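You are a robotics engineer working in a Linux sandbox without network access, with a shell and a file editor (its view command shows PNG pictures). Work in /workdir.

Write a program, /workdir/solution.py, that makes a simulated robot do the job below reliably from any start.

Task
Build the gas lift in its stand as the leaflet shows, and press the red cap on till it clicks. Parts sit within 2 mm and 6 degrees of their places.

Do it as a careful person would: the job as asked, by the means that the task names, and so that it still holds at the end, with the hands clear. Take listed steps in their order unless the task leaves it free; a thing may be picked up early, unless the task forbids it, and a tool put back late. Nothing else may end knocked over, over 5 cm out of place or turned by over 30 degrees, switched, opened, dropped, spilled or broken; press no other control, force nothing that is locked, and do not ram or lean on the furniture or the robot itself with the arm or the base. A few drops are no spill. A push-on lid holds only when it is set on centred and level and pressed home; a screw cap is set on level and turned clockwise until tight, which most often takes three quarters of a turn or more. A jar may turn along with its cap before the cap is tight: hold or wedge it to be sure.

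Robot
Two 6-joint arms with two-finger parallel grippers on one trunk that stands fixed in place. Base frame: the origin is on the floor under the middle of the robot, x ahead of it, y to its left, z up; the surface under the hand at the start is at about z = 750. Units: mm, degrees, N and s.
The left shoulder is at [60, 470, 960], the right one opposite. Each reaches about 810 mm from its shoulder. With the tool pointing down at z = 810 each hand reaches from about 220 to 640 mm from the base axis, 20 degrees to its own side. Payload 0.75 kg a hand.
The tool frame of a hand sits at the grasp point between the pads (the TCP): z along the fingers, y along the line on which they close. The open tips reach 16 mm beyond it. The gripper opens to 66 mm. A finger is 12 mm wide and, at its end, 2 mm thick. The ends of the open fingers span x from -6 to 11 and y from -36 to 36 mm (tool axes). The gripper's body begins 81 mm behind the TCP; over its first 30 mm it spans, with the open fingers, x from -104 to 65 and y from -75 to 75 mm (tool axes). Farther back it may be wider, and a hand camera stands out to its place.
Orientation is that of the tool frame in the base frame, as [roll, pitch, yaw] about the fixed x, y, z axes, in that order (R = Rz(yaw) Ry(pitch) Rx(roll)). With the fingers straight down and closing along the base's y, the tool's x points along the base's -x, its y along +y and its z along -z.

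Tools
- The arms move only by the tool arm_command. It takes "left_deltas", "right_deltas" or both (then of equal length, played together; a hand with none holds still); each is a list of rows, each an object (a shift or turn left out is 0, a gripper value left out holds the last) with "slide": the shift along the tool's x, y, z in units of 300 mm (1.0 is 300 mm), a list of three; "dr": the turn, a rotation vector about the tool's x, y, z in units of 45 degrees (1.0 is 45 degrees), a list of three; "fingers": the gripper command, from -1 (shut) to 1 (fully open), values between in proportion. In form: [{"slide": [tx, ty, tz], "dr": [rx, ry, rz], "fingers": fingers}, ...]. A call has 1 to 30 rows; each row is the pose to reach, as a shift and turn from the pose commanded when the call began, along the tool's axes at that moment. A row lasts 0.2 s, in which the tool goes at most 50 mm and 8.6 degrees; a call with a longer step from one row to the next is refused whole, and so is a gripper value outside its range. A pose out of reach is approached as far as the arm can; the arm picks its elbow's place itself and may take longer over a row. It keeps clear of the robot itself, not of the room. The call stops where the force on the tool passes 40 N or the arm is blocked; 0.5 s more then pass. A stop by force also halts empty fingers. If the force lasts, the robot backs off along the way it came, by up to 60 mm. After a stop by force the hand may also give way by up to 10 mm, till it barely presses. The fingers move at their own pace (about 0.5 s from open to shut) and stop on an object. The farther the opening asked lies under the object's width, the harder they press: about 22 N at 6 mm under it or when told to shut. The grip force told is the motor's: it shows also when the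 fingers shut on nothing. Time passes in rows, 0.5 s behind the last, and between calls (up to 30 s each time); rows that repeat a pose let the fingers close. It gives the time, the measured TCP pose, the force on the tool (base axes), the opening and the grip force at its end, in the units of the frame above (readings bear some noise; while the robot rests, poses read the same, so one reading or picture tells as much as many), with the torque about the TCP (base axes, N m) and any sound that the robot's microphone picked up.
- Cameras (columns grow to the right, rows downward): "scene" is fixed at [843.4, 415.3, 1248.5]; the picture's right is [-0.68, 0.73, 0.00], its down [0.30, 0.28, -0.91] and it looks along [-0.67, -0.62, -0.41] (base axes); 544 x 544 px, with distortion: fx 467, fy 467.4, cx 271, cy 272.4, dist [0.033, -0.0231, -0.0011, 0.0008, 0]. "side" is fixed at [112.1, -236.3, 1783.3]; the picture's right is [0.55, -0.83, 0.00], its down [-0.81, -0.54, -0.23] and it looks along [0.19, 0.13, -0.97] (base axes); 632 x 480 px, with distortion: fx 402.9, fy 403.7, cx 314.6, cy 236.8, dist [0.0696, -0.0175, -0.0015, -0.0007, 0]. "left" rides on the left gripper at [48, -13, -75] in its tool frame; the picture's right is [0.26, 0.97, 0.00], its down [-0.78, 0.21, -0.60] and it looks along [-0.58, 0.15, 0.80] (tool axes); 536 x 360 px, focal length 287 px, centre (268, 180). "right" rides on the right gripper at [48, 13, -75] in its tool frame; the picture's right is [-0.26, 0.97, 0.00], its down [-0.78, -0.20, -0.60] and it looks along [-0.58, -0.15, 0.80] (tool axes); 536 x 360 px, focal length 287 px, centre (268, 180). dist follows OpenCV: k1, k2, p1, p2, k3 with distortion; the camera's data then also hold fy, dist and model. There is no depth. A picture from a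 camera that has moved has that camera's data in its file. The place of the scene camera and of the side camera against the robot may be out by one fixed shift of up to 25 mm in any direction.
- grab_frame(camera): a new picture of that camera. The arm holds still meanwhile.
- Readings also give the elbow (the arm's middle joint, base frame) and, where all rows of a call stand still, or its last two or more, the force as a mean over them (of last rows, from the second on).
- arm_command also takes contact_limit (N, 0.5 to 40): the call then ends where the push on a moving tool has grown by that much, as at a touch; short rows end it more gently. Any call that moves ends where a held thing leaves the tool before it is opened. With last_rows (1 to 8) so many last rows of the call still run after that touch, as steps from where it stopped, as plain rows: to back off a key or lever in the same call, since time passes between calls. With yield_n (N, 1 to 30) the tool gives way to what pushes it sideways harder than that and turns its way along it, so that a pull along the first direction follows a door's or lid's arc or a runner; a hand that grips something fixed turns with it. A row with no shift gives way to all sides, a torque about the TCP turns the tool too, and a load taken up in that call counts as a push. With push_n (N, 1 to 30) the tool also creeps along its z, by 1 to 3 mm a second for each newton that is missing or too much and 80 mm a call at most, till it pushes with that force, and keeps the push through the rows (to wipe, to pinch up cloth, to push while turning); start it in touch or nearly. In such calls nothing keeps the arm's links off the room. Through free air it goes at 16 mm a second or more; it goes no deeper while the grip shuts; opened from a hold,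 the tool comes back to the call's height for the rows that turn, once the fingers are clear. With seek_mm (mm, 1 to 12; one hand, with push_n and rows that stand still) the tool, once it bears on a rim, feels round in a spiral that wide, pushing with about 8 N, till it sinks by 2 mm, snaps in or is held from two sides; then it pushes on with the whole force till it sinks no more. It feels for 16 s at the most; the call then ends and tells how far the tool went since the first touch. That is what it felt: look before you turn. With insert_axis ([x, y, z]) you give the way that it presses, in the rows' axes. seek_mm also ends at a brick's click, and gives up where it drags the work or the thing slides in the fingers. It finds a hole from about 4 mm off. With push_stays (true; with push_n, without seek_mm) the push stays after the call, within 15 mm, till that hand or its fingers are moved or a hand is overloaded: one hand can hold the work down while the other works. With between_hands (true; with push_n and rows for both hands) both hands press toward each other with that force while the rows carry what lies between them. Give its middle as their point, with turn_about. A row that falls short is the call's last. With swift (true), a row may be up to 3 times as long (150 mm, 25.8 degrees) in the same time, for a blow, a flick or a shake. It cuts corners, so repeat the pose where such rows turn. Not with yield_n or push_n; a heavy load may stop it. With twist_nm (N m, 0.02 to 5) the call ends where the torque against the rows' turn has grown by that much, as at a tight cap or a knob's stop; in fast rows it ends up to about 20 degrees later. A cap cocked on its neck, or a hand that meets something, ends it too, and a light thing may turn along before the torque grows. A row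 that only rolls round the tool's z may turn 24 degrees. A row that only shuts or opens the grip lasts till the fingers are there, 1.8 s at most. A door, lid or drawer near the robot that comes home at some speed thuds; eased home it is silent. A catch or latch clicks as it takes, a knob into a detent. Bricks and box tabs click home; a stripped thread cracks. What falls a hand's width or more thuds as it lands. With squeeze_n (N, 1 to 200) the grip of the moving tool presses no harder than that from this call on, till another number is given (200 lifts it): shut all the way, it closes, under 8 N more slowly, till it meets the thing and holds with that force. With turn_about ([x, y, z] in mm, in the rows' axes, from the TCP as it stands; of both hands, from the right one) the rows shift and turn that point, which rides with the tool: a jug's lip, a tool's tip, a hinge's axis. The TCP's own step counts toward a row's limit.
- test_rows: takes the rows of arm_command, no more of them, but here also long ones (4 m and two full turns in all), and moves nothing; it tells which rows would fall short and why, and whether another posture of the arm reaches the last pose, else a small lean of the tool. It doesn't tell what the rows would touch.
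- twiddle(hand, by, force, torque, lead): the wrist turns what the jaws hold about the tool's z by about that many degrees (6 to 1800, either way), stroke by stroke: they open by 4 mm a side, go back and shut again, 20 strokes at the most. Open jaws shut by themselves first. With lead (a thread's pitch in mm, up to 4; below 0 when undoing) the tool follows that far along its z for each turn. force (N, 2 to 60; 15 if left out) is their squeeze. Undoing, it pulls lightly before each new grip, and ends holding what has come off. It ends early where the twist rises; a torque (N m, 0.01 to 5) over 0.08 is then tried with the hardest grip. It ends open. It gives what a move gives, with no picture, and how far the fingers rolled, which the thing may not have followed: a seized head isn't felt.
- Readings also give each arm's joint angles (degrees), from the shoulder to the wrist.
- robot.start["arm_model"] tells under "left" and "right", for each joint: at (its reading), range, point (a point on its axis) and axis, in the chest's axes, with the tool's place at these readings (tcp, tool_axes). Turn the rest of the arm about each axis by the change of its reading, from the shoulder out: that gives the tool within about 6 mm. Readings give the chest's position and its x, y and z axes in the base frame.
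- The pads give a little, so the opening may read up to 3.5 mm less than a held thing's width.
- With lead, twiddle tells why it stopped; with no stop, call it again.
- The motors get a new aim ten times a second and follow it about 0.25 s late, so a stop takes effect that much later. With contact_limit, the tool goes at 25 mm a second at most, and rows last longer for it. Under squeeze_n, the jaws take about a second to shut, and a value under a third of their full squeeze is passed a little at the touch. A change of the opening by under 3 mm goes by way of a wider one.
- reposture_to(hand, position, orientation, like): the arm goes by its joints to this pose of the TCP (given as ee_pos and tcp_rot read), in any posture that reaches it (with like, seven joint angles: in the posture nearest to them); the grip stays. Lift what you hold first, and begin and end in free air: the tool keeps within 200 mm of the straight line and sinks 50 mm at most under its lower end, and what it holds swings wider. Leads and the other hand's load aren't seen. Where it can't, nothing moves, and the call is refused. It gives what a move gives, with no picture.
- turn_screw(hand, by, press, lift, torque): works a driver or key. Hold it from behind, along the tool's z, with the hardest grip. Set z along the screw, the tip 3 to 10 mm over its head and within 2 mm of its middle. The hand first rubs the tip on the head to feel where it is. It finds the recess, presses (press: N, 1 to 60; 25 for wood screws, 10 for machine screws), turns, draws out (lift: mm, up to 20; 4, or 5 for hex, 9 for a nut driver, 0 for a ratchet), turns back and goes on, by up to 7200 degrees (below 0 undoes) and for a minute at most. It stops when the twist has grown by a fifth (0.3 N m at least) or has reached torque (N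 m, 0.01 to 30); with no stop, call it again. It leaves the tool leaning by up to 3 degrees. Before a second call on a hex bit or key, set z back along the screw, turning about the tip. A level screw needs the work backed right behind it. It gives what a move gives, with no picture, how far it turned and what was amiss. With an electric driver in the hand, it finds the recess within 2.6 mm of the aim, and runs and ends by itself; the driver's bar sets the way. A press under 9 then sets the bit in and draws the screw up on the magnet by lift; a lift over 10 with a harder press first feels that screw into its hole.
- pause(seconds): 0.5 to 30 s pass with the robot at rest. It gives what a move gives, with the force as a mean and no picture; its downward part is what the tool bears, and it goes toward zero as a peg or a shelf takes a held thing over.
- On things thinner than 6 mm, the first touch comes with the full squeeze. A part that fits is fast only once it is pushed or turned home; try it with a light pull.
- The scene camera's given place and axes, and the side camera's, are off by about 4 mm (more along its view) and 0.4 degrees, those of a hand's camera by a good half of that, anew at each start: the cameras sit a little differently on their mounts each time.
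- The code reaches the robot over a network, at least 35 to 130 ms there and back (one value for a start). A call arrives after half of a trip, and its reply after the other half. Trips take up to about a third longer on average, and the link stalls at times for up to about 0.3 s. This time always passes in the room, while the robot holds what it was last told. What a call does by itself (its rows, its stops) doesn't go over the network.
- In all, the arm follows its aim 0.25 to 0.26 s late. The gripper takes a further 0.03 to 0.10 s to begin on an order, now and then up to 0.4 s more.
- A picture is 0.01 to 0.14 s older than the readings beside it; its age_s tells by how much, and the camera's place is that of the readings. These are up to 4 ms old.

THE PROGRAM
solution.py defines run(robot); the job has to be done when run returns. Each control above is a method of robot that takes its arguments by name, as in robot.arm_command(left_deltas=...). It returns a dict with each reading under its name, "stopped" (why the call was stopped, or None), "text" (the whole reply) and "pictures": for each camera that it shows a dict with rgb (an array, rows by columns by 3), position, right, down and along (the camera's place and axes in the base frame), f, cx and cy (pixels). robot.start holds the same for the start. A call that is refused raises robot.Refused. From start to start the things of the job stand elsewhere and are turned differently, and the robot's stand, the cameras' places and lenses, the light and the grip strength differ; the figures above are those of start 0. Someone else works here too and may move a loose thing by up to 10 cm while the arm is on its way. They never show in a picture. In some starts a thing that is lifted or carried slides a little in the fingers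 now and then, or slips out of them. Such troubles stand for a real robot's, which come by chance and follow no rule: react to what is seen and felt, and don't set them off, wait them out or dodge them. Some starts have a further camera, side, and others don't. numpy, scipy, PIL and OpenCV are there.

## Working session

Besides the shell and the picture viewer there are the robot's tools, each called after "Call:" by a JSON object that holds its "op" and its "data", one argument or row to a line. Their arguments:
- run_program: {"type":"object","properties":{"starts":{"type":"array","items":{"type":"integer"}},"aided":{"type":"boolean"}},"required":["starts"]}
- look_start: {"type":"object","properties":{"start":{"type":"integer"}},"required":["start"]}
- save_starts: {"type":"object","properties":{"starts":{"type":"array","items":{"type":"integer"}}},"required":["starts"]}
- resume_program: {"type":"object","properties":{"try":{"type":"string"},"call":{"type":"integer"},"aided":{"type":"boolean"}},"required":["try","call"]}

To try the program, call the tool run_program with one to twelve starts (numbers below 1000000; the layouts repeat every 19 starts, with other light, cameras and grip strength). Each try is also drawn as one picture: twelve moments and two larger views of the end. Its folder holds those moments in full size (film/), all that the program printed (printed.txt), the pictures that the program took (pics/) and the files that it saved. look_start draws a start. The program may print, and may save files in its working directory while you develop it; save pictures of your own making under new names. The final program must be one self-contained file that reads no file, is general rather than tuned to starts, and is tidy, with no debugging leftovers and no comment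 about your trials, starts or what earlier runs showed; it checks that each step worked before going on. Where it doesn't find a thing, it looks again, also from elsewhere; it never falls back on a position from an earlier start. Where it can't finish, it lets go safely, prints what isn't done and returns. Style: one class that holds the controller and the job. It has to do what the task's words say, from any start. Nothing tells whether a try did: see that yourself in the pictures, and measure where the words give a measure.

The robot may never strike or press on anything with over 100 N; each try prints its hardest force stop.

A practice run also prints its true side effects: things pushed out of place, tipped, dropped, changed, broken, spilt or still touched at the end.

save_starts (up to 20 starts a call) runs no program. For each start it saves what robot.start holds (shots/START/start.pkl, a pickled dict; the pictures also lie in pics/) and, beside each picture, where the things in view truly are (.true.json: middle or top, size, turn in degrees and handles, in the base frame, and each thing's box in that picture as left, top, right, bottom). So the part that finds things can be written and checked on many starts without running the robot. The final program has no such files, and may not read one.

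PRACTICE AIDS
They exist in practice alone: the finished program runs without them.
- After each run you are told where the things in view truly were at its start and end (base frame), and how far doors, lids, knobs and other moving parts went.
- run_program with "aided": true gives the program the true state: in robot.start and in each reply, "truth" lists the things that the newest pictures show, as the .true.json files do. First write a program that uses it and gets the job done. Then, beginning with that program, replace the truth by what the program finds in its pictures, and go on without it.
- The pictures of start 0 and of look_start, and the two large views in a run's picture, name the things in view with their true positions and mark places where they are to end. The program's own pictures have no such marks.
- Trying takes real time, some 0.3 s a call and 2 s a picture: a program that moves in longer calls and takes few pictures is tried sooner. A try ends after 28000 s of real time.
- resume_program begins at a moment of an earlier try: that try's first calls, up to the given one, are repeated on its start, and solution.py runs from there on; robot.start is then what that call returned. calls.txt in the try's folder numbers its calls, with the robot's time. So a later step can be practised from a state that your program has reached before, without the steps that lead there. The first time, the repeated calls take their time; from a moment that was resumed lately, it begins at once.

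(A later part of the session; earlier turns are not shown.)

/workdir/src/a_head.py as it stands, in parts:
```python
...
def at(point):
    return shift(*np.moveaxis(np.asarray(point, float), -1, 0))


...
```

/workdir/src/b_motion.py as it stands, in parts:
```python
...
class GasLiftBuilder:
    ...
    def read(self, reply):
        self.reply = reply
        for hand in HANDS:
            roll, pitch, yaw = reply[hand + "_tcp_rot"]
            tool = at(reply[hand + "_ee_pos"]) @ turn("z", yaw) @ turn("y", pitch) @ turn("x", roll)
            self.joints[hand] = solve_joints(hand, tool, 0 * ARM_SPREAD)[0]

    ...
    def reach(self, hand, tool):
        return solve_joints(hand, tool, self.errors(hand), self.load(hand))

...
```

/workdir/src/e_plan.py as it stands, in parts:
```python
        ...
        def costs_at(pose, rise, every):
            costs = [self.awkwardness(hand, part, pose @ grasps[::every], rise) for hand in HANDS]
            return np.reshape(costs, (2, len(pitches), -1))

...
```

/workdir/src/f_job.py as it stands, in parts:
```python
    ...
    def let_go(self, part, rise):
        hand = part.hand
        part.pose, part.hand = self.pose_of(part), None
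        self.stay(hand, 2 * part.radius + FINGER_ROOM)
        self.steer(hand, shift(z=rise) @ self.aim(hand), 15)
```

```bash
cd /workdir && cat src/c_vision.py
```

```text
    # ---------------------------------------------------------------- pictures

    def look(self, hand):
        """Take a picture with a hand's camera and correct that arm's model by it."""
        picture = self.robot.grab_frame(camera=hand)["pictures"][hand]
        view = self.make_view(hand, picture)
        self.calibrate(view)
        self.views = self.views[-39:] + [view]
        return view

    def make_view(self, hand, picture):
        rgb = np.asarray(picture["rgb"], np.float32)
        grain = np.abs(rgb - cv2.GaussianBlur(rgb, (0, 0), 1.5)).mean(2)[:90]
        view = SimpleNamespace(
            hand=hand, rgb=cv2.GaussianBlur(rgb, (0, 0), 0.6), colours=colour_masks(rgb),
            noise=0.6 + np.median(grain), focal=picture["f"], edge_maps={},
            centre=np.array([picture["cx"], picture["cy"]]) - 0.5, joints=self.joints[hand].copy(),
            opening=self.opening(hand), load=self.load(hand), anchors=set(), doubts=set())
        self.place_view(view)
        return view

    def place_view(self, view):
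        """Give a view its pose and its finger mask from the present calibration."""
        errors = self.errors(view.hand)
        view.tool = true_frames(view.hand, view.joints, errors, view.load)[3]
        view.camera = view.tool @ camera_mount(view.hand, errors)
        hidden = np.zeros(view.rgb.shape[:2], np.uint8)
        for side, first in zip(*grid((-1, 1), range(3))):
            corners = finger_corners(FINGER[first:first + 2], view.opening, side)
            pixels = self.pixels(view, carried(inv(view.camera) @ view.tool, corners))
            cv2.fillConvexPoly(hidden, cv2.convexHull(pixels.round().astype(np.int32)), 1)
        rim = 7 if view.hand in self.mounted else 25
        view.free = cv2.dilate(hidden, np.ones((rim, rim), np.uint8)) == 0
        view.free[:3] = view.free[-3:] = view.free[:, :3] = view.free[:, -3:] = False

    @staticmethod
    def pixels(view, points):
        """Where points given in the camera's frame fall in its picture."""
        depth = np.maximum(points[..., 2:], 1.0)
        return np.clip(view.focal * points[..., :2] / depth + view.centre, -9000, 9000)

    def project(self, view, pose, points, tangents):
        """Pixels and unit normals of edge points of a thing posed in the camera's frame."""
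        pixels = self.pixels(view, carried(pose, points))
        along = self.pixels(view, carried(pose, points + 0.2 * tangents)) - pixels
        return pixels, along[..., ::-1] * (-1, 1) / (norm(along, axis=-1, keepdims=True) + 1e-9)

    @staticmethod
    def cells(view, pixels):
        """Row and column indices of pixels, clamped to the picture's (never free) border."""
        rows, columns = view.free.shape
        return (np.clip(pixels[..., 1] + 0.5, 0, rows - 1).astype(int),
                np.clip(pixels[..., 0] + 0.5, 0, columns - 1).astype(int))

    def in_sight(self, view, points, solids):
        """Which points (base frame) neither fingers nor solids hide in a view."""
        seen = view.free[self.cells(view, self.pixels(view, carried(inv(view.camera), points)))]
        rays = view.camera[:3, 3] - points[seen]
        along = np.linspace(0.08, 0.95, 30)[:, None, None] ** 2
        seen[seen] = distance_to(solids, points[seen] + along * rays).min(0) > -0.3
        return seen

    @staticmethod
    def profiles(image, pixels, normals, offsets):
        """An image's values along the normals, averaged a little along the edge."""
        lines = pixels[:, None] + offsets[:, None] * normals[:, None]
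        along = normals[:, None, ::-1] * (-1, 1)
        return sum(cv2.remap(image, (lines + side * along).astype(np.float32), None,
                             cv2.INTER_LINEAR, borderMode=cv2.BORDER_REPLICATE)
                   for side in (-1.5, 0, 1.5)) / 3

    def colour_edges(self, view, colour, pixels, normals, reach):
        """Along each outward normal: how far off the colour ends, and whether it does."""
        offsets = np.arange(-reach - 3, reach + 4.0)
        evidence = ((view.colours[colour] - 0.5) * view.free).astype(np.float32)
        sums = np.cumsum(self.profiles(evidence, pixels, normals, offsets), 1)
        best, rows = sums[:, 3:-3].argmax(1) + 3, np.arange(len(pixels))
        step = 2 * sums[rows, best] - sums[rows, best - 3] - sums[rows, best + 3]
        return offsets[best] + 0.5, (step > 2.0).astype(float)

    def sharp_edges(self, view, pixels, normals, reach, innermost=False):
        """Along each normal: how far off the best or innermost edge lies, and how clear it is."""
        offsets = np.arange(-reach - 1.5, reach + 1.6, 0.5)
        values = self.profiles(view.rgb, pixels, normals, offsets)
        slope, offsets = norm(values[:, 4:] - values[:, :-4], axis=-1), offsets[3:-3]
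        before, here, after = slope[:, :-2], slope[:, 1:-1], slope[:, 2:]
        peaks = here * ((here >= before) & (here >= after))
        first = (peaks > 0.3 * peaks.max(1, keepdims=True)).argmax(1)
        strongest = (peaks / (1 + (offsets / reach) ** 2)).argmax(1)
        best = (np.arange(len(pixels)), np.where(innermost, first, strongest))
        bend = np.maximum(2 * here[best] - before[best] - after[best], 1e-6)
        fraction = np.clip((after[best] - before[best]) / (2 * bend), -0.5, 0.5)
        clear = np.clip(peaks[best] / view.noise / 3 - 0.5, 0, 1)
        return offsets[best[1]] + 0.5 * fraction, clear

    # ---------------------------------------------------------------- calibration

    def errors(self, hand):
        return self.state[STATE[hand]]

    def landmark(self, name, state=None):
        """Pose of the middle of the top of the board's or the stand's plate."""
        x, y, yaw = np.moveaxis((self.state if state is None else state)[..., STATE[name]], -1, 0)
        return shift(x, y, PLATE) @ turn("z", yaw)

    def seen_from(self, view, name, state):
        """Pose of a landmark, or of the fingers, in a view's camera frame for filter states."""
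        errors = state[..., STATE[view.hand]]
        mount = camera_mount(view.hand, errors)
        if name == "fingers":
            return inv(mount)
        tool = true_frames(view.hand, view.joints, errors, view.load)[3]
        return inv(tool @ mount) @ self.landmark(name, state)

    def fade_local_error(self, hand, joints):
        """What a picture told beyond the arm's model holds only near the posture it was taken in."""
        keep = np.exp(-norm(joints - self.faded_at[hand]) / 25)
        local = STATE[hand][LOCAL]
        self.state[local] *= keep
        self.covariance[local] *= keep
        self.covariance[:, local] *= keep
        self.covariance[local, local] += (1 - keep ** 2) * ARM_SPREAD[LOCAL] ** 2
        self.faded_at[hand] = joints.copy()

    def sightings(self, views, names):
        """The edges of the landmarks that each view should show."""
        found, solids = [], self.solids(held=True)
        for view, name in itertools.product(views, names):
            colour, half = LANDMARKS[name]
            points, tangents, sides = plate_outline(half, name == "stand")
            seen = self.in_sight(view, carried(self.landmark(name), points), solids)
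            if seen.sum() >= 12:
                found.append(SimpleNamespace(view=view, name=name, colour=colour, points=points[seen],
                                             tangents=tangents[seen], sides=sides[seen]))
        return found

    def calibrate(self, view):
        """Update the filter by the landmarks in a view, and note those that have moved."""
        self.fade_local_error(view.hand, view.joints)
        self.place_view(view)
        for sight in sorted(self.sightings([view], self.found), key=lambda sight: -len(sight.points)):
            if self.update_filter([sight], 9, strict=True):
                view.anchors.add(sight.name)
            elif len(sight.points) > 25:
                view.doubts.add(sight.name)
        self.place_view(view)

    def calibrate_mount(self, views):
        """Find how the camera sits on the hand from the fingers, sharp in the mean of all views."""
        mean = SimpleNamespace(**vars(views[0]))
        mean.rgb = np.mean([view.rgb for view in views], 0)
        points, tangents = finger_outline(mean.opening)
        if self.update_filter([SimpleNamespace(view=mean, name="fingers", colour=None, points=points,
                                               tangents=tangents, sides=np.zeros(len(points)))], 18):
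            self.mounted.add(mean.hand)

    def measure(self, sight, state, reach):
        """Find a sighting's edges near where a state puts them, and how they move with the state."""
        view = sight.view
        sight.used = np.concatenate([STATE[view.hand], STATE.get(sight.name, [])]).astype(int)
        probes = np.vstack([np.zeros(len(state)), 0.01 * np.eye(len(state))[sight.used]])
        poses = self.seen_from(view, sight.name, state + probes)
        pixels, normals = self.project(view, poses[0], sight.points, sight.tangents)
        moved = self.pixels(view, carried(poses[1:], sight.points)) - pixels
        sight.slopes = 100 * (moved * normals).sum(-1).T
        if sight.colour and reach > 9:
            sight.misfit, sight.clear = self.colour_edges(view, sight.colour, pixels, normals, reach)
        else:
            sight.misfit, sight.clear = self.sharp_edges(view, pixels, normals, reach + 2, sight.sides > 0)
        sight.wanted = sight.misfit + sight.slopes @ (state - self.state)[sight.used]

    def update_filter(self, sightings, reach, strict=False):
        """Iterated Kalman update, from coarse to fine; refused where too few edges match."""
        state, size = self.state, len(self.state)
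        while reach >= 2:
            for sight in sightings:
                self.measure(sight, state, reach)
            for width in (0.5 * reach, 0.25 * reach, 0.12 * reach):
                information, pull = np.zeros((size, size)), np.zeros(size)
                for sight in sightings:
                    weights = np.diag(sight.clear / max(1, 0.3 * reach) ** 2
                                      / (1 + (sight.misfit / max(width, 0.7)) ** 2) ** 2)
                    # Glare makes a plate look larger, and each of several views has its own error.
                    loose = np.column_stack([0.3 * (sight.sides > 0), (len(sightings) > 1)
                                             * sight.slopes[:, LOCAL] * ARM_SPREAD[LOCAL]])
                    weights -= weights @ loose @ inv(np.eye(7) + loose.T @ weights @ loose) @ loose.T @ weights
                    information[np.ix_(sight.used, sight.used)] += sight.slopes.T @ weights @ sight.slopes
                    pull[sight.used] += sight.slopes.T @ weights @ sight.wanted
                covariance = self.covariance @ inv(np.eye(size) + information @ self.covariance)
                state = self.state + covariance @ pull
                for sight in sightings:
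                    sight.misfit = sight.wanted - sight.slopes @ (state - self.state)[sight.used]
            reach = int(reach * 0.7)
        matched = np.concatenate([(np.abs(sight.misfit) < 1.3) & (sight.clear > 0.5) for sight in sightings])
        sides = [matched[sightings[0].sides == side] for side in range(1, 5)] if strict else []
        self.matched = matched.mean()
        if matched.mean() < 0.55 or any(side.sum() < 0.2 * len(side) - 1.5 for side in sides):
            return False
        self.state, self.covariance = state, (covariance + covariance.T) / 2
        return True

    def find_landmark(self, name, views):
        """Match the plate's rectangle to its colour on a map of the table made from the views."""
        colour, half = LANDMARKS[name]
        xs, ys = np.arange(100, 660, 5.0), np.arange(-560, 560, 5.0)
        points = np.column_stack(grid(xs, ys, [PLATE]))
        votes, counts = np.zeros(len(points)), np.full(len(points), 0.5)
        for view in views:
            cells = self.cells(view, self.pixels(view, carried(inv(view.camera), points)))
            votes += view.free[cells] * (2 * view.colours[colour][cells] - 1)
            counts += view.free[cells]
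        evidence = (votes / counts).reshape(len(xs), len(ys))
        patch = np.column_stack(grid(np.arange(-190, 191, 5.0), np.arange(-190, 191, 5.0), [0]))
        best = (0.0,)
        for yaw in np.arange(-45, 45, 3):
            beyond = (np.abs(carried(turn("z", -yaw), patch)[:, :2]) - half).max(1)
            inside, around = beyond < 0, (beyond > 0) & (beyond < 25)
            kernel = (inside / inside.sum() - around / around.sum()).reshape(77, 77) / 2
            match = cv2.filter2D(evidence, -1, kernel, borderType=cv2.BORDER_CONSTANT)
            best = max(best, (match.max(), *points[match.argmax(), :2], yaw))
        if best[0] > 0.4:
            self.state[STATE[name]] = best[1:]
            self.found.add(name)
```

```bash
cd /workdir && cat src/d_parts.py src/e_plan.py
```

```text
    # ---------------------------------------------------------------- finding parts

    @staticmethod
    def edge_map(view, slack):
        """For eight directions, how clear an edge lies within slack pixels (0 to 100)."""
        if slack not in view.edge_maps:
            if not view.edge_maps:
                view.edge_maps[0] = directed_edges(view.rgb)
            disc = cv2.getStructuringElement(cv2.MORPH_ELLIPSE, (2 * slack + 1,) * 2)
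            layers = [cv2.GaussianBlur(cv2.dilate(layer, disc), (0, 0), 0.5 * slack)
                      for layer in view.edge_maps[0]]
            layers = [layer - 0.6 * cv2.blur(layer, (10 * slack + 11,) * 2) for layer in layers]
            view.edge_maps[slack] = np.array(layers).astype(np.int8)
        return view.edge_maps[slack]

    def match(self, part, views, poses, slack, solids=None):
        """How well poses of a part fit the views, to within slack mm, and how much of it shows."""
        merit, shown = np.zeros(len(poses)), np.zeros(len(poses))
        middle = np.array([[0, 0, part.height / 2]])
        for view in views:
            local = inv(view.camera) @ poses
            centres = carried(local, middle)[:, 0]
            near = np.flatnonzero((centres[:, 2] > 40) & np.all(
                np.abs(centres[:, :2]) < view.centre / view.focal * centres[:, 2:] + middle[0, 2], 1))
            if not len(near):
                continue
            local = local[near]
            points, tangents, weights = round_outline(part.shape, inv(local)[:, :3, 3], 14 if slack > 2 else 28)
            pixels, normals = self.project(view, local, points, tangents)
            cells = self.cells(view, pixels)
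            weights *= self.in_sight(view, carried(poses[near], points), solids) if solids else view.free[cells]
            direction = np.round(np.arctan2(normals[..., 1], normals[..., 0]) * 8 / np.pi).astype(int) % 8
            scale = np.log2(slack * view.focal / np.median(centres[near, 2]))
            fit = self.edge_map(view, 2 ** int(np.clip(scale + 0.3, 0, 4)))[(direction, *cells)] / 100
            if part.shape["colour"]:
                inner = self.cells(view, self.pixels(view, carried(local, 0.78 * points + 0.22 * middle)))
                outer = norm(points[..., :2], axis=-1) > 0.9 * part.radius
                fit = np.where(view.colours[part.shape["colour"]][inner] | ~view.free[inner] | ~outer, fit, -0.3)
            merit[near] += (weights * fit).mean(1)
            shown[near] += weights.mean(1)
        return merit, shown

    def best_guesses(self, part, views, place, guesses, spread):
        """Home in on the best of many guesses; place turns their rows of numbers into poses."""
        def rank(rows, slack):
            merit, shown = self.match(part, views, place(*rows.reshape(-1, len(spread)).T), slack)
            return (merit / (shown + 0.3 * np.sqrt(len(views)))).reshape(rows.shape[:-1])

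        scores = np.concatenate([rank(rows, 6) for rows in np.array_split(guesses, len(guesses) // 5000 + 1)])
        for keep, slack in ((120, 4), (50, 3), (20, 1.5), (10, 1), (6, 0.6)):
            guesses = guesses[np.argsort(-scores)[:keep]]
            jitter = self.random.normal(size=(len(guesses), 30, len(spread))) * spread * slack
            jitter[:, 0] = 0
            tried = guesses[:, None] + jitter
            scores = rank(tried, slack)
            guesses, scores = tried[np.arange(len(tried)), scores.argmax(1)], scores.max(1)
        return place(*guesses[np.argsort(-scores)].T)

    def fit_outline(self, part, views, pose, spread, axes=np.eye(4)):
        """Fit a part's outline to sharp edges; spread is how far it may shift and turn on the axes."""
        frame = axes.copy()
        frame[:3, 3] = (pose @ shift(z=part.height / 2))[:3, 3]
        solids, spread = self.solids(held=True, without=[part.name]), np.array(spread, float)
        step, probes = np.zeros(6), np.vstack([np.zeros(6), 0.01 * np.eye(6)])
        for reach in (8, 5, 4, 3, 3):
            poses = frame @ nudge(step + probes) @ inv(frame) @ pose
            rows = []
            for view in views:
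                local = inv(view.camera) @ poses
                points, tangents, weights = round_outline(part.shape, inv(local[0])[:3, 3], 48)
                weights *= self.in_sight(view, carried(poses[0], points), solids)
                pixels, normals = self.project(view, local[0], points, tangents)
                slopes = 100 * ((self.pixels(view, carried(local[1:], points)) - pixels) * normals).sum(-1)
                gaps, clear = self.sharp_edges(view, pixels, normals, reach)
                rows.append(np.column_stack([slopes.T, gaps, 0.5 * weights * clear]))
            *slopes, misfit, clear = np.concatenate(rows).T
            slopes = np.array(slopes)
            wanted = misfit + step @ slopes
            for width in (reach, 0.5 * reach, 0.35 * reach):
                weighted = slopes * clear / (1 + (misfit / width) ** 2) ** 2
                step = np.linalg.solve(weighted @ slopes.T + np.diag(spread ** -2), weighted @ wanted)
                misfit = wanted - step @ slopes
        return frame @ nudge(step) @ inv(frame) @ pose

    def likeness(self, part, views, pose):
        """The share of a part's outline at this pose that the views bear out."""
        merit, shown = self.match(part, views, pose[None], 1, self.solids(held=True, without=[part.name]))
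        return merit[0] / (shown[0] + 0.05)

    def resting(self, part, x, y, heading, tilt):
        """Poses of a part with its middle over x, y, let down onto the table or a plate."""
        poses = shift(x, y) @ turn("z", heading) @ turn("y", tilt) @ shift(z=-part.height / 2)
        angle, z = grid(np.arange(12) * np.pi / 6, part.shape["steps"][0][1:])
        rims = carried(poses, np.column_stack([part.radius * np.cos(angle), part.radius * np.sin(angle), z]))
        plates = [solid for solid in self.solids() if solid.name in LANDMARKS]
        raised = distance_to(plates, rims * (1, 1, 0) + (0, 0, PLATE - 1)) < 0
        return shift(z=(np.where(raised, PLATE, TABLE) - rims[..., 2]).max(-1)) @ poses

    def search(self, part, views, near=None):
        """Find a loose part near a point or anywhere on the table; gives its pose, or None."""
        x, y = grid(np.arange(165, 640, 10.0), np.arange(-540, 540, 10.0))
        spots = np.column_stack([x, y, np.full(len(x), TABLE + 6 + min(part.radius, part.height / 2))])
        others = self.solids(held=True, without=[part.name, "table", "post", *LANDMARKS])
        spots = spots[distance_to(others, spots) > part.radius - 12]
        if near is not None:
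            spots = spots[norm((spots - near)[:, :2], axis=1) < 20]
        votes, counts = np.zeros(len(spots)), np.zeros(len(spots))
        for view in views:
            cells = self.cells(view, self.pixels(view, carried(inv(view.camera), spots)))
            coloured = view.colours.get(part.shape["colour"], view.free).astype(np.uint8)
            votes += view.free[cells] * cv2.dilate(coloured, np.ones((15, 15), np.uint8))[cells]
            counts += view.free[cells]
        spots = spots[votes > 0.5 * counts]
        if not len(spots):
            return None
        families = [([0], [0], 0)]
        if part.height > 10:
            families.append((np.arange(0, 360 if part.kind == "cylinder" else 180, 15), [90], 0))
        if part.height < 30:
            families.append((np.arange(0, 360, 30), [20, 40, 65], 2.5))
        found = []
        for headings, tilts, leeway in families:
            spot, heading, tilt = grid(range(len(spots)), headings, tilts)
            pose = self.best_guesses(
                part, views, lambda *numbers: self.resting(part, *numbers),
                np.column_stack([spots[spot, :2], heading, tilt]),
                (0.7, 0.7, 50 / max(part.height, 20), leeway))[0]
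            spread = (3, 3, 2, 8, 8, 8) if leeway else (3, 3, 0.5, 0.01, 0.01, 8)
            pose = self.right_way_round(part, views, self.fit_outline(part, views, pose, spread))
            found.append((self.likeness(part, views, pose) - 0.02 * leeway, pose))
        self.trace = [(round(f[0], 2), round(float(tilt_of(f[1])))) for f in found]
        likeness, pose = max(found, key=lambda entry: entry[0])
        return pose if likeness > 0.33 else None

    def right_way_round(self, part, views, pose):
        """The pose or its reverse: the open end is the one that looks hollow, else the lower one."""
        both = np.array([pose, pose @ shift(z=part.height) @ turn("x", 180)])
        if part.kind == "cylinder":
            return pose
        hollow = 0.03 * both[:, 2, 2]
        if part.kind in ("tube", "cap"):
            ring = turn("z", np.arange(0, 360, 20))[:, :3, 0] * part.radius
            solids = self.solids(held=True, without=[part.name])
            for view, end in itertools.product(views, range(2)):
                eye = (inv(both[end]) @ view.camera)[:3, 3]
                rings = [carried(both[end], share * ring) for share in (0.28, 0.8)]
                if eye[2] < -0.2 * norm(eye) and self.in_sight(view, rings[0], solids).all():
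                    inner, outer = (np.percentile(view.rgb[self.cells(view, self.pixels(
                        view, carried(inv(view.camera), points)))].sum(1), 30) + 9 for points in rings)
                    hollow[end] += (np.clip(np.log(outer / inner), 0, 0.3) - 0.12) * -eye[2] / norm(eye)
        self.trace2 = hollow
        return both[hollow.argmax()]

    def look_closer(self, part):
        """Picture a part from three sides to be sure how it lies."""
        middle, views = (part.pose @ shift(z=part.height / 2))[:3, 3], []
        heading = np.degrees(np.arctan2(part.pose[1, 2], part.pose[0, 2]))
        for bearing in (0, 180, 90):
            side = turn("z", heading + bearing)[:3, 0] + (0, 0, 0.5)
            views.append(self.look_at(self.hand_for(middle), middle, 130 + 0.7 * part.height, side))
        pose = self.search(part, [view for view in views if view], middle)
        part.pose = part.pose if pose is None else pose

    @staticmethod
    def hand_for(point):
        return "left" if point[1] > 0 else "right"

    def confirm(self, part, view):
        """Correct a resting part's place by a close view, or note that it has gone."""
        lean = 0.01 if tilt_of(part.pose) < 3 else 1.5
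        pose = self.fit_outline(part, [view], part.pose, (2, 2, 0.3, lean, lean, 2))
        self.trace = self.likeness(part, [view], pose)
        if self.trace < 0.25:
            part.last_seen, part.pose = part.pose[:3, 3], None
            raise Trouble(f"the {part.name} isn't where it was")
        part.pose = pose

    def check_grip(self, part):
        """See how a part sits in the fingers now."""
        view = self.look(part.hand)
        pose = self.fit_outline(part, [view], view.tool @ part.grip, (2, 0.7, 2, 1.5, 4, 1.5), view.tool)
        self.trace = self.likeness(part, [view], pose)
        part.grip = inv(view.tool) @ pose
        return view

    # ---------------------------------------------------------------- choosing hand and grasp

    def seat_of(self, part, above=0.0):
        return self.landmark("stand") @ shift(z=part.seat + above)

    @staticmethod
    def entry_of(part):
        """How far over its seat a part first meets the stand or the rod."""
        return (BOSS_HEIGHT if part.kind == "cylinder" else ROD_TIP) - part.seat

    @staticmethod
    def way_out(tools):
        """The steepest direction in which open fingers can leave what is between them."""
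        closing = tools[..., :3, 1]
        way = (0, 0, 1) - closing[..., 2:] * closing
        return way / np.maximum(norm(way, axis=-1, keepdims=True), 0.1)

    def awkwardness(self, hand, part, tools, rise):
        """A cost for each pose of the tool at a part and up to rise above it; inf if it can't be."""
        lifts = np.array([0, 0.3, 1])[:, None, None] * rise * self.way_out(tools)
        joints, valid = self.reach(hand, at(lifts) @ tools)
        usable = np.flatnonzero(valid.all(0) & (tools[:, 2, 2] < -0.48) & (np.abs(tools[:, 2, 1]) < 0.65))
        joints, opening = joints[:, usable], 2 * part.radius + FINGER_ROOM
        floor = ["table", "post", *LANDMARKS]
        below = self.clearance(hand, joints[0], [s for s in self.solids() if s.name in floor], opening)
        around = self.clearance(hand, joints, self.solids(without=[part.name, *floor]), opening).min(0)
        strain = np.maximum(COMFORT - np.minimum(joints - JOINT_MIN, JOINT_MAX - joints), 0) / COMFORT
        cost = (2 * (strain ** 2).sum(-1).max(0) + 3 * np.maximum(1 - around / 25, 0) ** 2
                + (np.abs(joints[0, :, 5]) / 300) ** 2 + 4 * tools[usable, 2, 1] ** 2
                + ((180 - tilt_of(tools[usable])) / 40) ** 2)
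        costs = np.full(len(tools), np.inf)
        costs[usable] = np.where((below > 1) & (around > 2.5), cost, np.inf)
        return costs

    def rest_places(self, part, tilt):
        """Poses in which a part can be set down, upright or lying: free pegs, or clear spots."""
        others = self.solids(without=[part.name, "table", "board"])
        if part.height < 10:
            pegs = np.array([self.landmark("board") @ shift(*peg, PEG_SEAT - PLATE) for peg in PEGS])
            return pegs[distance_to([s for s in others if s.name != "post"], pegs[:, :3, 3]) > 16]
        x, y = self.random.uniform((220, -250), (480, 250), (900, 2)).T
        spots = np.column_stack([x, y, np.full(len(x), PLATE + 3)])
        on_board = carried(inv(self.landmark("board")), spots)[:, :2]
        size = max(part.radius, part.height / 2) if tilt else part.radius
        level = np.abs((np.abs(on_board) - LANDMARKS["board"][1]).max(1)) > size + 5
        x, y, _ = spots[level & (distance_to(others, spots) > size + 8)][:40].T
        return self.resting(part, x, y, self.random.uniform(0, 360, len(x)), tilt)

    def choose_grasp(self, part):
        """The best hand and grasp, and where to set the part down if it can't go straight on."""
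        pitches = np.arange(-150, 151, 10)
        pitch, spin = grid(pitches, np.arange(0, 360, 7.5))
        height, depth = part.shape["hold"]
        height = np.interp(np.abs(pitch), (50, 80, 100, 130), (height, *[part.height / 2] * 2, part.height - height))
        grasps = shift(z=height) @ turn("z", spin) @ turn("y", 180 + pitch) @ at((0, 0, depth) - FINGERTIP)

        def costs_at(pose, rise, every):
            costs = [self.awkwardness(hand, part, pose @ grasps[::every], rise) for hand in HANDS]
            return np.reshape(costs, (2, len(pitches), -1))

        here = costs_at(part.pose, 50, 1)
        stand = costs_at(self.seat_of(part, DROP[part.kind]), self.entry_of(part) + 25, 2).min(2)
        stand[:, np.abs(pitches) > STEEPEST[part.kind]] = np.inf
        best, rest = here + stand[..., None], None
        for tilt, extra, onward in ((0, 4, stand), (90, 20, np.where(np.abs(pitches) <= 40, 0, np.inf))):
            for pose in self.rest_places(part, tilt) if best.min() > extra + 1 else []:
                there = costs_at(pose, 50, 3).min(2)
                total = here + there[..., None] + min((there + onward).min(), 20) + extra
                if total.min() < best.min():
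                    best, rest = total, pose
        if np.isinf(best.min()):
            raise Trouble(f"neither hand can get at the {part.name}")
        hand, grasp = divmod(best.argmin(), len(grasps))
        self.trace = (best.min(), pitch[grasp])
        return HANDS[hand], grasps[grasp], rest
```

```bash
cd /workdir && cat src/f_job.py dev/harness.py dev/spy.py dev/e13.py build.py dev/show.py
```

```text
    # ---------------------------------------------------------------- the job

    def survey(self):
        """Find board and stand, calibrate both arms on them, and find the parts."""
        for hand in HANDS:
            self.park(hand)
        for hand in HANDS:
            for x, y in ((300, 320), (450, 250), (290, 150), (440, 60), (330, -40), (400, -130)):
                self.look_at(hand, (x, y * SIDE[hand], TABLE), 370)
            self.calibrate_mount([view for view in self.views if view.hand == hand])
        for name in LANDMARKS:
            self.find_landmark(name, self.views)
        prior = self.covariance
        for reach in (60, 12):
            self.covariance = prior
            for view in self.views:
                self.place_view(view)
            self.update_filter(self.sightings(self.views, LANDMARKS), reach)
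            self.parts[0].pose = self.landmark("board") @ shift(*SOCKET)
        self.bench = at(self.landmark("board")[:3, 3])
        for hand in HANDS[::-1]:
            for name in [*LANDMARKS] * 2:
                self.look_at(hand, self.landmark(name)[:3, 3], 320)
        for view in self.views[:12]:
            self.calibrate(view)
        self.parts[0].pose = self.landmark("board") @ shift(*SOCKET)
        for part, peg in zip(self.parts[2:5], PEGS):
            part.pose = self.landmark("board") @ shift(*peg, PEG_SEAT - PLATE)
        for part in sorted(self.parts, key=lambda part: -part.height):
            if part.pose is None:
                part.pose = self.search(part, self.views)
        for part in self.parts:
            if tilt_of(part.pose) > 3 or part.kind == "cap":
                self.look_closer(part)

    def pick(self, part):
        """Take a part up; gives the place where it has to be set down on its way, if any."""
        hand, grasp, rest = self.choose_grasp(part)
        opening = 2 * part.radius + FINGER_ROOM
        way = self.way_out(part.pose @ grasp)
        self.park(HANDS[hand == "left"])
        self.travel(hand, self.reach(hand, at(50 * way) @ part.pose @ grasp)[0], opening)
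        for height in (25, 0):
            self.confirm(part, self.look(hand))
            self.settle(hand, at(height * way) @ part.pose @ grasp, 1.3)
        self.stay(hand, 0, 5)
        if abs(self.opening(hand) + 1.5 - 2 * part.radius) > 4:
            raise Trouble(f"the fingers didn't get hold of the {part.name}")
        grip = inv(self.tool(hand)) @ part.pose
        part.hand, part.grip = hand, shift(y=-grip[1, 3]) @ grip
        self.steer(hand, at(50 * way) @ self.aim(hand))
        self.check_grip(part)
        return rest

    def bring(self, part, target, height):
        """Carry a held part to a height over its target; gives the tool's pose in the target's frame."""
        hand, spins = part.hand, turn("z", np.arange(0, 360, 5))
        tools = target @ spins @ inv(part.grip)
        joints = self.reach(hand, shift(z=height) @ tools)[0]
        costs = self.awkwardness(hand, part, tools, height) + norm(joints - self.joints[hand], axis=1) / 500
        if np.isinf(costs.min()):
            raise Trouble(f"the {part.name} sits too crooked in the fingers")
        self.travel(hand, joints[costs.argmin()])
        return spins[costs.argmin()]

    def let_go(self, part, rise):
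        hand = part.hand
        part.pose, part.hand = self.pose_of(part), None
        self.stay(hand, 2 * part.radius + FINGER_ROOM)
        self.steer(hand, shift(z=rise) @ self.aim(hand), 15)


# ======== development only
import pickle, time, traceback, os
np.set_printoptions(suppress=True,precision=2,linewidth=200,legacy='1.25')
_f=None
def P(*a):
    global _f
    if _f is None: _f=open('out.txt','w')
    print(*a,file=_f,flush=True)
def strip(r):
    r=dict(r)
    if 'pictures' in r: r['pictures']={k:{a:b for a,b in v.items() if a!='rgb'} for k,v in r['pictures'].items()}
    return r
class Recorder:
    def __init__(s,robot):
        s.robot=robot; s.start=robot.start; s.Refused=robot.Refused; s.log=[('start',{},strip(robot.start))]; s.truth={}; s.npic=0; s.marks=[]; s.note(robot.start)
    def note(s,r):
        s.fresh=r.get('truth') or []
        for t in s.fresh: s.truth[t['name']]=t
    def __getattr__(s,name):
        def call(**kw):
            try: r=getattr(s.robot,name)(**kw)
            except s.Refused as e:
                s.log.append((name,kw,str(e))); P('REFUSED',name,e); raise
            s.log.append((name,kw,strip(r)))
            if name=='grab_frame': s.npic+=1; s.note(r)
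            if r.get('stopped'): P('  #%d STOPPED'%(len(s.log)-1),r['stopped'])
            return r
        return call
    def save(s): pickle.dump(s.log,open('log.pkl','wb')); pickle.dump(s.marks,open('marks.pkl','wb'))
def run(robot):
    rec=Recorder(robot)
    try: main(rec)
    except Exception: P(traceback.format_exc()); print(traceback.format_exc()[-600:])
    finally: rec.save()
TN={'tube':'outer tube','cap':'retaining cap','buffer':'rubber buffer','cylinder':'gas cylinder','washer':'bearing washer','cage':'ball cage'}
def tru(g,p):
    """truth of a part against my belief, both relative to the stand"""
    if p.pose is None: return 'none'
    pose=g.pose_of(p); c=(pose@shift(z=p.height/2+(1 if p.kind in('cylinder','cap') else 0)))[:3,3]
    ts=[t for t in g.robot.fresh if t['name']==TN[p.kind]]; st=g.robot.truth.get('gas lift stand')
    s='mine %s tilt %.1f'%((c-g.landmark('stand')[:3,3]).round(1),tilt_of(pose))
    if ts and st:
        t=min(ts,key=lambda t:norm(t['centre']-c)); s+=' true %s tilt %s'%(np.array(t['centre'])-[*st['centre'][:2],762],t['tilt'])
    return s
def gstr(G): return '%s %s'%(G[:3,3].round(1),np.degrees([np.arctan2(G[0,2],-G[2,2]),np.arcsin(G[1,2])]).round(1))
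def spy(name,after):
    if not hasattr(GasLiftBuilder,name): return
    old=getattr(GasLiftBuilder,name)
    def new(g,*a,**k):
        try: r=old(g,*a,**k)
        except Trouble as e: P('#%d %s TROUBLE %s'%(len(g.robot.log)-1,name,e),getattr(g,'trace','')); raise
        P('#%d p%d %s'%(len(g.robot.log)-1,g.robot.npic-1,name),after(g,r,*a,**k)); return r
    setattr(GasLiftBuilder,name,new)
def keep(g,p,v,tag):
    g.robot.marks.append((g.robot.npic-1,tag,p.kind,inv(v.camera)@(v.tool@p.grip if p.hand else p.pose))); return ''
spy('choose_grasp',lambda g,r,p,*a:'=== %s %s %s %s'%(p.name,r[0],np.round(g.trace,1),'' if r[-1] is None else (r[-1][:3,3].round(),int(tilt_of(r[-1])))))
spy('confirm',lambda g,r,p,v:'%.2f %s %s'%(g.trace,tru(g,p),v.doubts or '')+keep(g,p,v,'c'))
spy('check_grip',lambda g,v,p,*a:'%s w%.1f %s %s %s %s'%(np.round(g.trace,2),g.opening(p.hand),gstr(p.grip),tru(g,p),''.join(a[0] for a in v.anchors),v.doubts or '')+keep(g,p,v,'g'))
spy('search',lambda g,r,p,*a:'%s %s %s'%(p.kind,None if r is None else r[:3,3].round(),[(float(a),b) for a,b in g.trace] if isinstance(getattr(g,'trace',0),list) else ''))
def status(g,h,tag):
    P('#%d'%(len(g.robot.log)-1),tag,'lag',(g.tool(h)-g.aim(h))[:3,3].round(1),'F',np.array(g.reply[h+'_force']).round(),'w',g.opening(h),[l for l in g.reply['text'].split('\n') if not l.startswith(('left_','right_','chest','time_s'))])
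def main(rec):
    g=GasLiftBuilder(rec); g.survey()
    for p in g.parts:
        while True:
            rest=g.pick(p); h=p.hand; status(g,h,'lifted')
            if rest is None: break
            spin=g.bring(p,rest,40); g.check_grip(p); g.settle(h,shift(z=12)@rest@spin@inv(p.grip),1); g.steer(h,shift(z=-1)@rest@spin@inv(p.grip),3); status(g,h,'down'); g.let_go(p,50); p.pose=rest
        e=g.entry_of(p); spin=g.bring(p,g.seat_of(p,DROP[p.kind]),e+25-DROP[p.kind])
        T=lambda z:g.seat_of(p,z)@spin@inv(p.grip)
        for k in range(2):
            g.check_grip(p); g.settle(h,T(e+5),0.9)
        zs={'cylinder':[e-6,10,-2],'buffer':[e-8,45,33,15,0],'washer':[e-7,DROP['washer']],'cage':[e-7,10],'tube':[e-10,e-25,e-50,e-65,e-80,25,12,0],'cap':[e-4,e-8,0]}[p.kind]
        for z in zs:
            g.steer(h,T(z),3); status(g,h,'z=%.0f'%z)
            if (g.tool(h)-g.aim(h))[2,3]>3.5 and p.kind!='cap':
                g.check_grip(p); aim=g.aim(h)
                g.stay(h,None,3,push_n=8,seek_mm=5,insert_axis=(-arm_frames(h,g.command[h])[3][2,:3]).tolist()); status(g,h,'seek'); P((g.tool(h)-aim)[:3,3]); g.check_grip(p)
        g.check_grip(p)
        if p.kind=='cap':
            for z in(-6,-12,-18,-24):
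                g.steer(h,T(z),3); status(g,h,'z=%.0f'%z)
                if 'click' in g.reply['text']: break
            g.check_grip(p)
        g.let_go(p,max(e-p.height,0)+30); p.fitted=True; v=g.look(h); P('released',tru(g,p)); p.pose=g.seat_of(p); keep(g,p,v,'s')
import sys,glob
src=''.join(open(f).read() for f in sorted(glob.glob('/workdir/src/*.py')))
if len(sys.argv)>1: src+=open('/workdir/dev/harness.py').read()+''.join(open(f).read() for f in sys.argv[1:])
open('/workdir/solution.py','w').write(src); compile(src,'solution.py','exec'); print(src.count('\n'),'lines')
"""show.py RUN [pic indices]: overlays of fitted parts"""
exec(open('/workdir/dev/off.py').read())
run=sys.argv[1]; M=pickle.load(open(run+'/marks.pkl','rb')); want=[int(a) for a in sys.argv[2:]]
files=[f for f in sorted(glob.glob(run+'/pics/*.png'),key=lambda f:int(os.path.basename(f).split('_')[0])) if '/000_' not in f]; ims=[]
for k in want or sorted({m[0] for m in M}):
    im=cv2.imread(files[k]); im=(255*(im/255)**0.75).astype(np.uint8)
    for _,tag,kind,local in [m for m in M if m[0]==k]:
        pts,tan,w=round_outline(SHAPES[kind],inv(local)[:3,3],32); P=carried(local,pts[w>0])
        for p in 287.2*P[:,:2]/np.maximum(P[:,2:],1)+(267.5,179.5): cv2.circle(im,tuple((p*16).round().astype(int).tolist()),14,(0,255,0),-1,cv2.LINE_AA,4)
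    im=im[:300,118:418].copy() if len(want)!=1 and not os.environ.get('FULL') else im
    cv2.putText(im,str(k),(3,14),0,0.5,(0,255,255),1); ims.append(im)
sheet(ims,min(len(ims),3 if os.environ.get('FULL') else 6),'/workdir/my/a.png')
```

```bash
cd /workdir && python - <<'E'
import re
s=open('src/e_plan.py').read()
s=s.replace('''    @staticmethod
    def way_out(tools):''','''    @staticmethod
    def headroom(part):
        """How far the fingers rise from their hold on a part to be clear of it."""
        height, depth = part.shape["hold"]
        return max(part.height - height + depth + 25, 50)

    @staticmethod
    def way_out(tools):''')
s=s.replace("here = costs_at(part.pose, 50, 1)","here = costs_at(part.pose, self.headroom(part), 1)")
s=s.replace("there = costs_at(pose, 50, 3).min(2)","there = costs_at(pose, self.headroom(part), 3).min(2)")
open('src/e_plan.py','w').write(s)
s=open('src/f_job.py').read()
s=s.replace("self.reach(hand, at(50 * way) @ part.pose @ grasp)[0], opening)","self.reach(hand, at(self.headroom(part) * way) @ part.pose @ grasp)[0], opening)")
open('src/f_job.py','w').write(s)
s=open('dev/e13.py').read()
s=s.replace("g.let_go(p,max(e-p.height,0)+30)","g.let_go(p,max(179-p.seat-p.shape['hold'][0]+35,50))")
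open('dev/e13.py','w').write(s)
E
python build.py dev/spy.py dev/e13.py
```

```text
1240 lines
```

Call:
{"op": "run_program", "data": {
  "starts": [13],
  "aided": true
}}

```text
start 13: the program ran to its end; ended at 374 s after 159 calls; force stops 0; side effects: none; picture: runs/012_start13/film.png
truly, at the start (base frame, mm): gas lift stand middle [363.0, -4.0, 771.0], turned 174.0 degrees; gas cylinder middle [376.0, -137.0, 851.0], turned -89.0 degrees; rubber buffer middle [251.0, -17.0, 758.0], turned 134.0 degrees; bearing washer middle [292.0, -193.0, 771.0], turned -89.0 degrees; ball cage middle [293.0, -258.0, 772.0], turned -89.0 degrees; bearing washer middle [294.0, -323.0, 771.0], turned -89.0 degrees; outer tube middle [393.0, -192.0, 825.0], turned 178.0 degrees; retaining cap middle [408.0, -259.0, 771.0], turned -7.0 degrees; gas lift parts board middle [337.0, -228.0, 766.0], turned -89.0 degrees; screw middle [536.0, 174.0, 821.0], turned -90.0 degrees; gas lift leaflet middle [670.0, -60.0, 963.0], turned -90.0 degrees; flat screwdriver middle [718.0, -292.0, 764.0], turned 6.0 degrees; tension knob middle [664.0, -489.0, 846.0], turned to 720.0 degrees (shut 0.0, open 2160.0); chair seat middle [728.0, -18.0, 790.0], turned -90.0 degrees; rocking housing middle [719.0, -485.0, 809.0], turned to -0.0 degrees (shut 0.0, open 12.0)
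truly, at the end (base frame, mm): gas lift stand middle [363.0, -4.0, 771.0], turned 174.0 degrees; gas cylinder middle [363.0, -4.0, 855.0], turned -91.0 degrees; rubber buffer middle [364.0, -4.0, 884.0], turned 99.0 degrees; bearing washer middle [363.0, -3.0, 917.0], turned -21.0 degrees; ball cage middle [376.0, 171.0, 752.0], turned 170.0 degrees; bearing washer middle [294.0, -324.0, 771.0], turned -89.0 degrees; outer tube middle [392.0, -193.0, 825.0], turned 178.0 degrees; retaining cap middle [408.0, -260.0, 771.0], turned -7.0 degrees; screw middle [536.0, 174.0, 821.0], turned -90.0 degrees; gas lift parts board middle [337.0, -229.0, 766.0], turned -89.0 degrees; gas lift leaflet middle [670.0, -60.0, 963.0], turned -90.0 degrees; chair seat middle [728.0, -18.0, 790.0], turned -90.0 degrees; cross-head screwdriver middle [566.0, 350.0, 764.0], turned -95.0 degrees
truly, parts that move: tension knob turns from 0 (shut) to 2160 (open) degrees: 720 at the start, 720 to 720 on the way, 720 at the end; rocking housing turns from 0 (shut) to 12 (open) degrees: -0 at the start, -0 to -0 on the way, -0 at the end
,'s')
    ~~~~~~~~^^^^^^^^^^^^^^^^^^^^^^^^^^^^^^^^^^^^^^^^^^^^
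  File "solution.py", line 1153, in let_go
    self.steer(hand, shift(z=rise) @ self.aim(hand), 15)
    ~~~~~~~~~~^^^^^^^^^^^^^^^^^^^^^^^^^^^^^^^^^^^^^^^^^^
  File "solution.py", line 456, in steer
    return self.follow(hand, self.tool_line(hand, self.aim(hand), tool, pace), opening, **options)
                             ~~~~~~~~~~~~~~^^^^^^^^^^^^^^^^^^^^^^^^^^^^^^^^^^
  File "solution.py", line 448, in tool_line
    raise Trouble(f"the {hand} arm can't reach far enough")
<run_path>.Trouble: the right arm can't reach far enough
```

```bash
cd /workdir && cat runs/012_start13/out.txt | cut -c1-260
```

```text
#46 p19 search tube [ 394. -203.  762.] [(0.63, 0), (0.19, 90)]
#46 p19 search cap [ 408. -271.  762.] [(0.51, 0), (0.24, 90), (0.45, 1)]
#46 p19 search buffer [255. -25. 749.] [(0.55, 0), (0.18, 90), (0.49, 1)]
#56 p22 search cap [ 408. -271.  763.] [(0.59, 0), (0.3, 90), (0.54, 1)]
#56 p22 choose_grasp === gas cylinder right [  0.3 -10. ] 
#58 p23 confirm 0.63 mine [   9.5 -134.7   89.4] tilt 0.0 true [  13. -133.   89.] tilt 0 
#60 p24 confirm 0.60 mine [   9.4 -134.2   89.1] tilt 0.0 true [  13. -133.   89.] tilt 0 
#64 p25 check_grip 0.59 w27.0 [ 23.3   1.  103.4] [-12.4  -0.9] mine [   8.9 -134.4  133.5] tilt 3.0 true [  13. -135.  134.] tilt 1 s {'board'}
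#64 lifted lag [-0.6 -0.8 -4.4] F [ 0.  0. -8.] w 27.0 ["right joints allow a turn about the tool's z of: [240.0, -110.0]"]
#66 p26 check_grip 0.58 w27.0 [ 20.7   0.6 100.8] [-10.4  -0.4] mine [  0.   -0.6 147.5] tilt 2.4 true [  1.  -1. 146.] tilt 3 s 
#68 p27 check_grip 0.62 w27.0 [ 20.9   0.5 100.7] [-10.4  -0.4] mine [  0.2   0.3 124.9] tilt 0.2 true [  1.   0. 124.] tilt 0 s 
#70 z=24 lag [ 0.5 -0.3  0.2] F [1. 1. 0.] w 27.0 ["right joints allow a turn about the tool's z of: [210.0, -130.0]"]
#71 z=10 lag [ 0.6 -0.2  0.3] F [0. 2. 1.] w 27.0 ["right joints allow a turn about the tool's z of: [210.0, -130.0]"]
#72 z=-2 lag [0.7 0.9 6.9] F [1. 3. 8.] w 27.0 ["right joints allow a turn about the tool's z of: [210.0, -130.0]"]
#73 p28 check_grip 0.54 w27.0 [ 23.1   0.6 100.4] [-11.8  -0.4] mine [ 0.6  1.3 93.8] tilt 0.8 true [ 1.  1. 94.] tilt 0 s 
#74 seek lag [0. 0. 0.] F [ 5. 15.  3.] w 27.0 ["right joints allow a turn about the tool's z of: [210.0, -130.0]", 'the right tool went since the first touch: [0.2, 0.0, -0.3]']
[0.79 0.73 6.69]
#75 p29 check_grip 0.55 w27.0 [ 26.7   1.9 100. ] [-14.1  -1.2] mine [ 1.1  1.5 92.9] tilt 2.0 true [ 1.  1. 94.] tilt 1 s 
#76 p30 check_grip 0.55 w27.0 [26.3  1.9 99.8] [-13.8  -1.2] mine [ 1.2  1.4 93.1] tilt 1.8 true [ 1.  1. 94.] tilt 1 s 
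released mine [ 1.2  1.4 93.1] tilt 1.8 true [ 0.  0. 93.] tilt 0
#79 p31 choose_grasp === rubber buffer right [  1.7 -10. ] 
#82 p32 confirm 0.72 mine [-113.3  -11.5   -4.8] tilt 0.0 true [-112.  -13.   -4.] tilt 0 
#84 p33 confirm 0.74 mine [-113.6  -11.2   -5. ] tilt 0.0 true [-112.  -13.   -4.] tilt 0 {'stand'}
#88 p34 check_grip 0.69 w24.8 [ 5.2 -0.3 21.7] [-9.9  0.3] mine [-113.9  -12.    41. ] tilt 0.1 true [-113.  -15.   43.] tilt 0 s 
#88 lifted lag [-0.5 -0.6 -2.1] F [-0. -1. -6.] w 24.8 ["right joints allow a turn about the tool's z of: [210.0, -130.0]"]
#91 p35 check_grip 0.72 w24.8 [ 5.4 -0.3 21.7] [-11.8   0.2] mine [  0.1  -0.2 213.6] tilt 1.8 true [  0.  -2. 216.] tilt 0 s 
#98 p36 check_grip 0.72 w24.8 [ 5.4 -0.3 21.7] [-12.    0.2] mine [  0.2  -0.2 191.2] tilt 0.3 true [  0.  -2. 193.] tilt 2 s 
#100 z=61 lag [ 0.5 -0.2  0.4] F [1. 3. 3.] w 24.8 ["right joints allow a turn about the tool's z of: [180.0, -160.0]"]
#101 z=45 lag [ 0.8 -0.1  0.4] F [1. 2. 4.] w 24.8 ["right joints allow a turn about the tool's z of: [180.0, -160.0]"]
#102 z=33 lag [ 0.9 -0.2  0.8] F [1. 3. 4.] w 24.8 ["right joints allow a turn about the tool's z of: [180.0, -160.0]"]
#103 z=15 lag [1.4 0.  1.1] F [1. 2. 4.] w 24.8 ["right joints allow a turn about the tool's z of: [180.0, -160.0]"]
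#104 z=0 lag [0.9 0.5 1.9] F [1. 1. 5.] w 24.8 ["right joints allow a turn about the tool's z of: [180.0, -160.0]"]
#105 p37 check_grip 0.65 w24.8 [ 5.5 -0.1 21.7] [-12.3   1.1] mine [  0.6   0.9 119.7] tilt 0.7 true [  1.   0. 122.] tilt 2 s 
released mine [  0.6   0.9 119.7] tilt 0.7 true [  1.   0. 122.] tilt 0
#108 p38 choose_grasp === lower washer right [  0.7 -10. ] 
#110 p39 confirm 0.69 mine [ -75.7 -188.9    8.9] tilt 0.0 true [ -71. -190.    9.] tilt 0 
#112 p40 confirm 0.68 mine [ -75.5 -188.9    8.7] tilt 0.0 true [ -71. -190.    9.] tilt 0 
#116 p41 check_grip 0.75 w24.2 [ 2.6 -0.3 11.7] [-11.7   0.6] mine [ -75.6 -189.4   59.6] tilt 1.7 true [ -72. -190.   61.] tilt 2 b 
#116 lifted lag [-0.6  0.   0. ] F [-0.  0. -6.] w 24.2 ["right joints allow a turn about the tool's z of: [60.0, -280.0]"]
#118 p42 check_grip 0.67 w24.2 [ 2.8 -0.2 11.7] [-11.3   0.9] mine [  0.6  -0.2 202.5] tilt 0.4 true [  0.  -2. 204.] tilt 2 s {'board'}
#123 p43 check_grip 0.67 w24.2 [ 2.7 -0.3 11.8] [-11.7   1. ] mine [  0.7   0.1 185.9] tilt 0.4 true [  0.  -1. 188.] tilt 2 s {'board'}
#125 z=23 lag [0.1 0.4 1.4] F [1. 2. 4.] w 24.2 ["right joints allow a turn about the tool's z of: [130.0, -210.0]"]
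#126 z=10 lag [0.2 0.1 0.9] F [1. 2. 4.] w 24.2 ["right joints allow a turn about the tool's z of: [130.0, -210.0]"]
#127 p44 check_grip 0.61 w24.2 [ 3.  -0.2 11.5] [-11.5   1.1] mine [ -0.2   0.1 161. ] tilt 0.2 true [  0.  -1. 163.] tilt 2 s {'board'}
released mine [ -0.2   0.1 161. ] tilt 0.2 true [  0.   0. 155.] tilt 0
#130 p45 choose_grasp === ball cage right [  1.5 -10. ] 
#133 p46 confirm 0.57 mine [ -76.  -253.3   10.4] tilt 0.0 true [ -70. -255.   10.] tilt 0 
#136 p47 confirm 0.54 mine [ -76.1 -253.2   10.3] tilt 0.0 true [ -70. -255.   10.] tilt 0 
#140 p48 check_grip 0.59 w24.6 [ 2.4 -0.5 15.6] [-10.2   0.8] mine [ -77.7 -252.2   59.4] tilt 1.0 true [ -70. -255.   62.] tilt 2 b 
#140 lifted lag [-0.2  0.2  1.3] F [-1. -1. -6.] w 24.6 ["right joints allow a turn about the tool's z of: [310.0, -30.0]"]
#143 p49 check_grip 0.61 w24.6 [ 2.1 -0.7 16.4] [-9.5  1.4] mine [  0.7   0.3 202.5] tilt 0.6 true [  0.  -3. 207.] tilt 1 s 
#147 p50 check_grip 0.59 w24.6 [ 1.9 -0.8 16.6] [-9.3  1.7] mine [ -0.1   0.4 187.5] tilt 0.4 true [ -1.  -3. 193.] tilt 1 s 
#150 z=21 lag [ 0.2 -0.2  5.8] F [-2. -3.  4.] w 24.6 ["right joints allow a turn about the tool's z of: [190.0, -150.0]"]
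#151 p51 check_grip 0.6 w24.6 [ 1.8 -0.8 16.8] [-9.   1.8] mine [  0.4   0.1 180.1] tilt 1.0 true [ -1.  -3. 185.] tilt 1 s 
  #152 STOPPED stopped in row 3 (right hand): it sank and bears again, or is held from two sides; the commanded pose is now the measured one
#152 seek lag [0. 0. 0.] F [-5. -6. -2.] w 24.3 ["right joints allow a turn about the tool's z of: [190.0, -150.0]", 'the right tool went since the first touch: [1.6, 5.3, -6.9]', 'stopped in row 3 (right hand): it sank and bears again, or is held from two sid
[ 2.84  6.44 -1.32]
#153 p52 check_grip 0.57 w24.3 [ 2.2 -0.5 13. ] [6.  2.1] mine [  2.5   5.4 176.7] tilt 17.0 true [  2.   4. 180.] tilt 24 s 
#154 z=10 lag [ 2.8  2.5 22.5] F [ -6. -11.   3.] w 24.3 ["right joints allow a turn about the tool's z of: [190.0, -150.0]"]
#155 p53 check_grip 0.61 w24.3 [ 2.1 -0.4 12.7] [12.3  2.3] mine [  2.1   2.8 185.3] tilt 8.8 true [  2.   0. 186.] tilt 10 s 
#156 seek lag [0. 0. 0.] F [ -6. -12.   8.] w 24.3 ['right hand out of reach, approached as far as the arm can: row 3 (row 3: the arm is stretched; short by 0.0 mm and 0.0 degrees)', "right joints allow a turn about the tool's z of: [190.0, -160.0]", 'the righ
[ 1.09  5.29 18.21]
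#157 p54 check_grip 0.57 w24.3 [ 1.6 -0.6 13.5] [7.6 2. ] mine [  1.7   6.1 180.4] tilt 5.4 true [  1.   3. 186.] tilt 3 s 
#158 p55 check_grip 0.55 w24.3 [ 1.7 -0.6 13.5] [6.  1.8] mine [  1.8   6.2 180.5] tilt 3.7 true [  1.   4. 186.] tilt 2 s 
Traceback (most recent call last):
  File "solution.py", line 1187, in run
    try: main(rec)
         ~~~~^^^^^
  File "solution.py", line 1240, in main
    g.let_go(p,max(179-p.seat-p.shape['hold'][0]+35,50)); p.fitted=True; v=g.look(h); P('released',tru(g,p)); p.pose=g.seat_of(p); keep(g,p,v,'s')
    ~~~~~~~~^^^^^^^^^^^^^^^^^^^^^^^^^^^^^^^^^^^^^^^^^^^^
  File "solution.py", line 1153, in let_go
    self.steer(hand, shift(z=rise) @ self.aim(hand), 15)
    ~~~~~~~~~~^^^^^^^^^^^^^^^^^^^^^^^^^^^^^^^^^^^^^^^^^^
  File "solution.py", line 456, in steer
    return self.follow(hand, self.tool_line(hand, self.aim(hand), tool, pace), opening, **options)
                             ~~~~~~~~~~~~~~^^^^^^^^^^^^^^^^^^^^^^^^^^^^^^^^^^
  File "solution.py", line 448, in tool_line
    raise Trouble(f"the {hand} arm can't reach far enough")
<run_path>.Trouble: the right arm can't reach far enough
```

View /workdir/runs/012_start13/film.png

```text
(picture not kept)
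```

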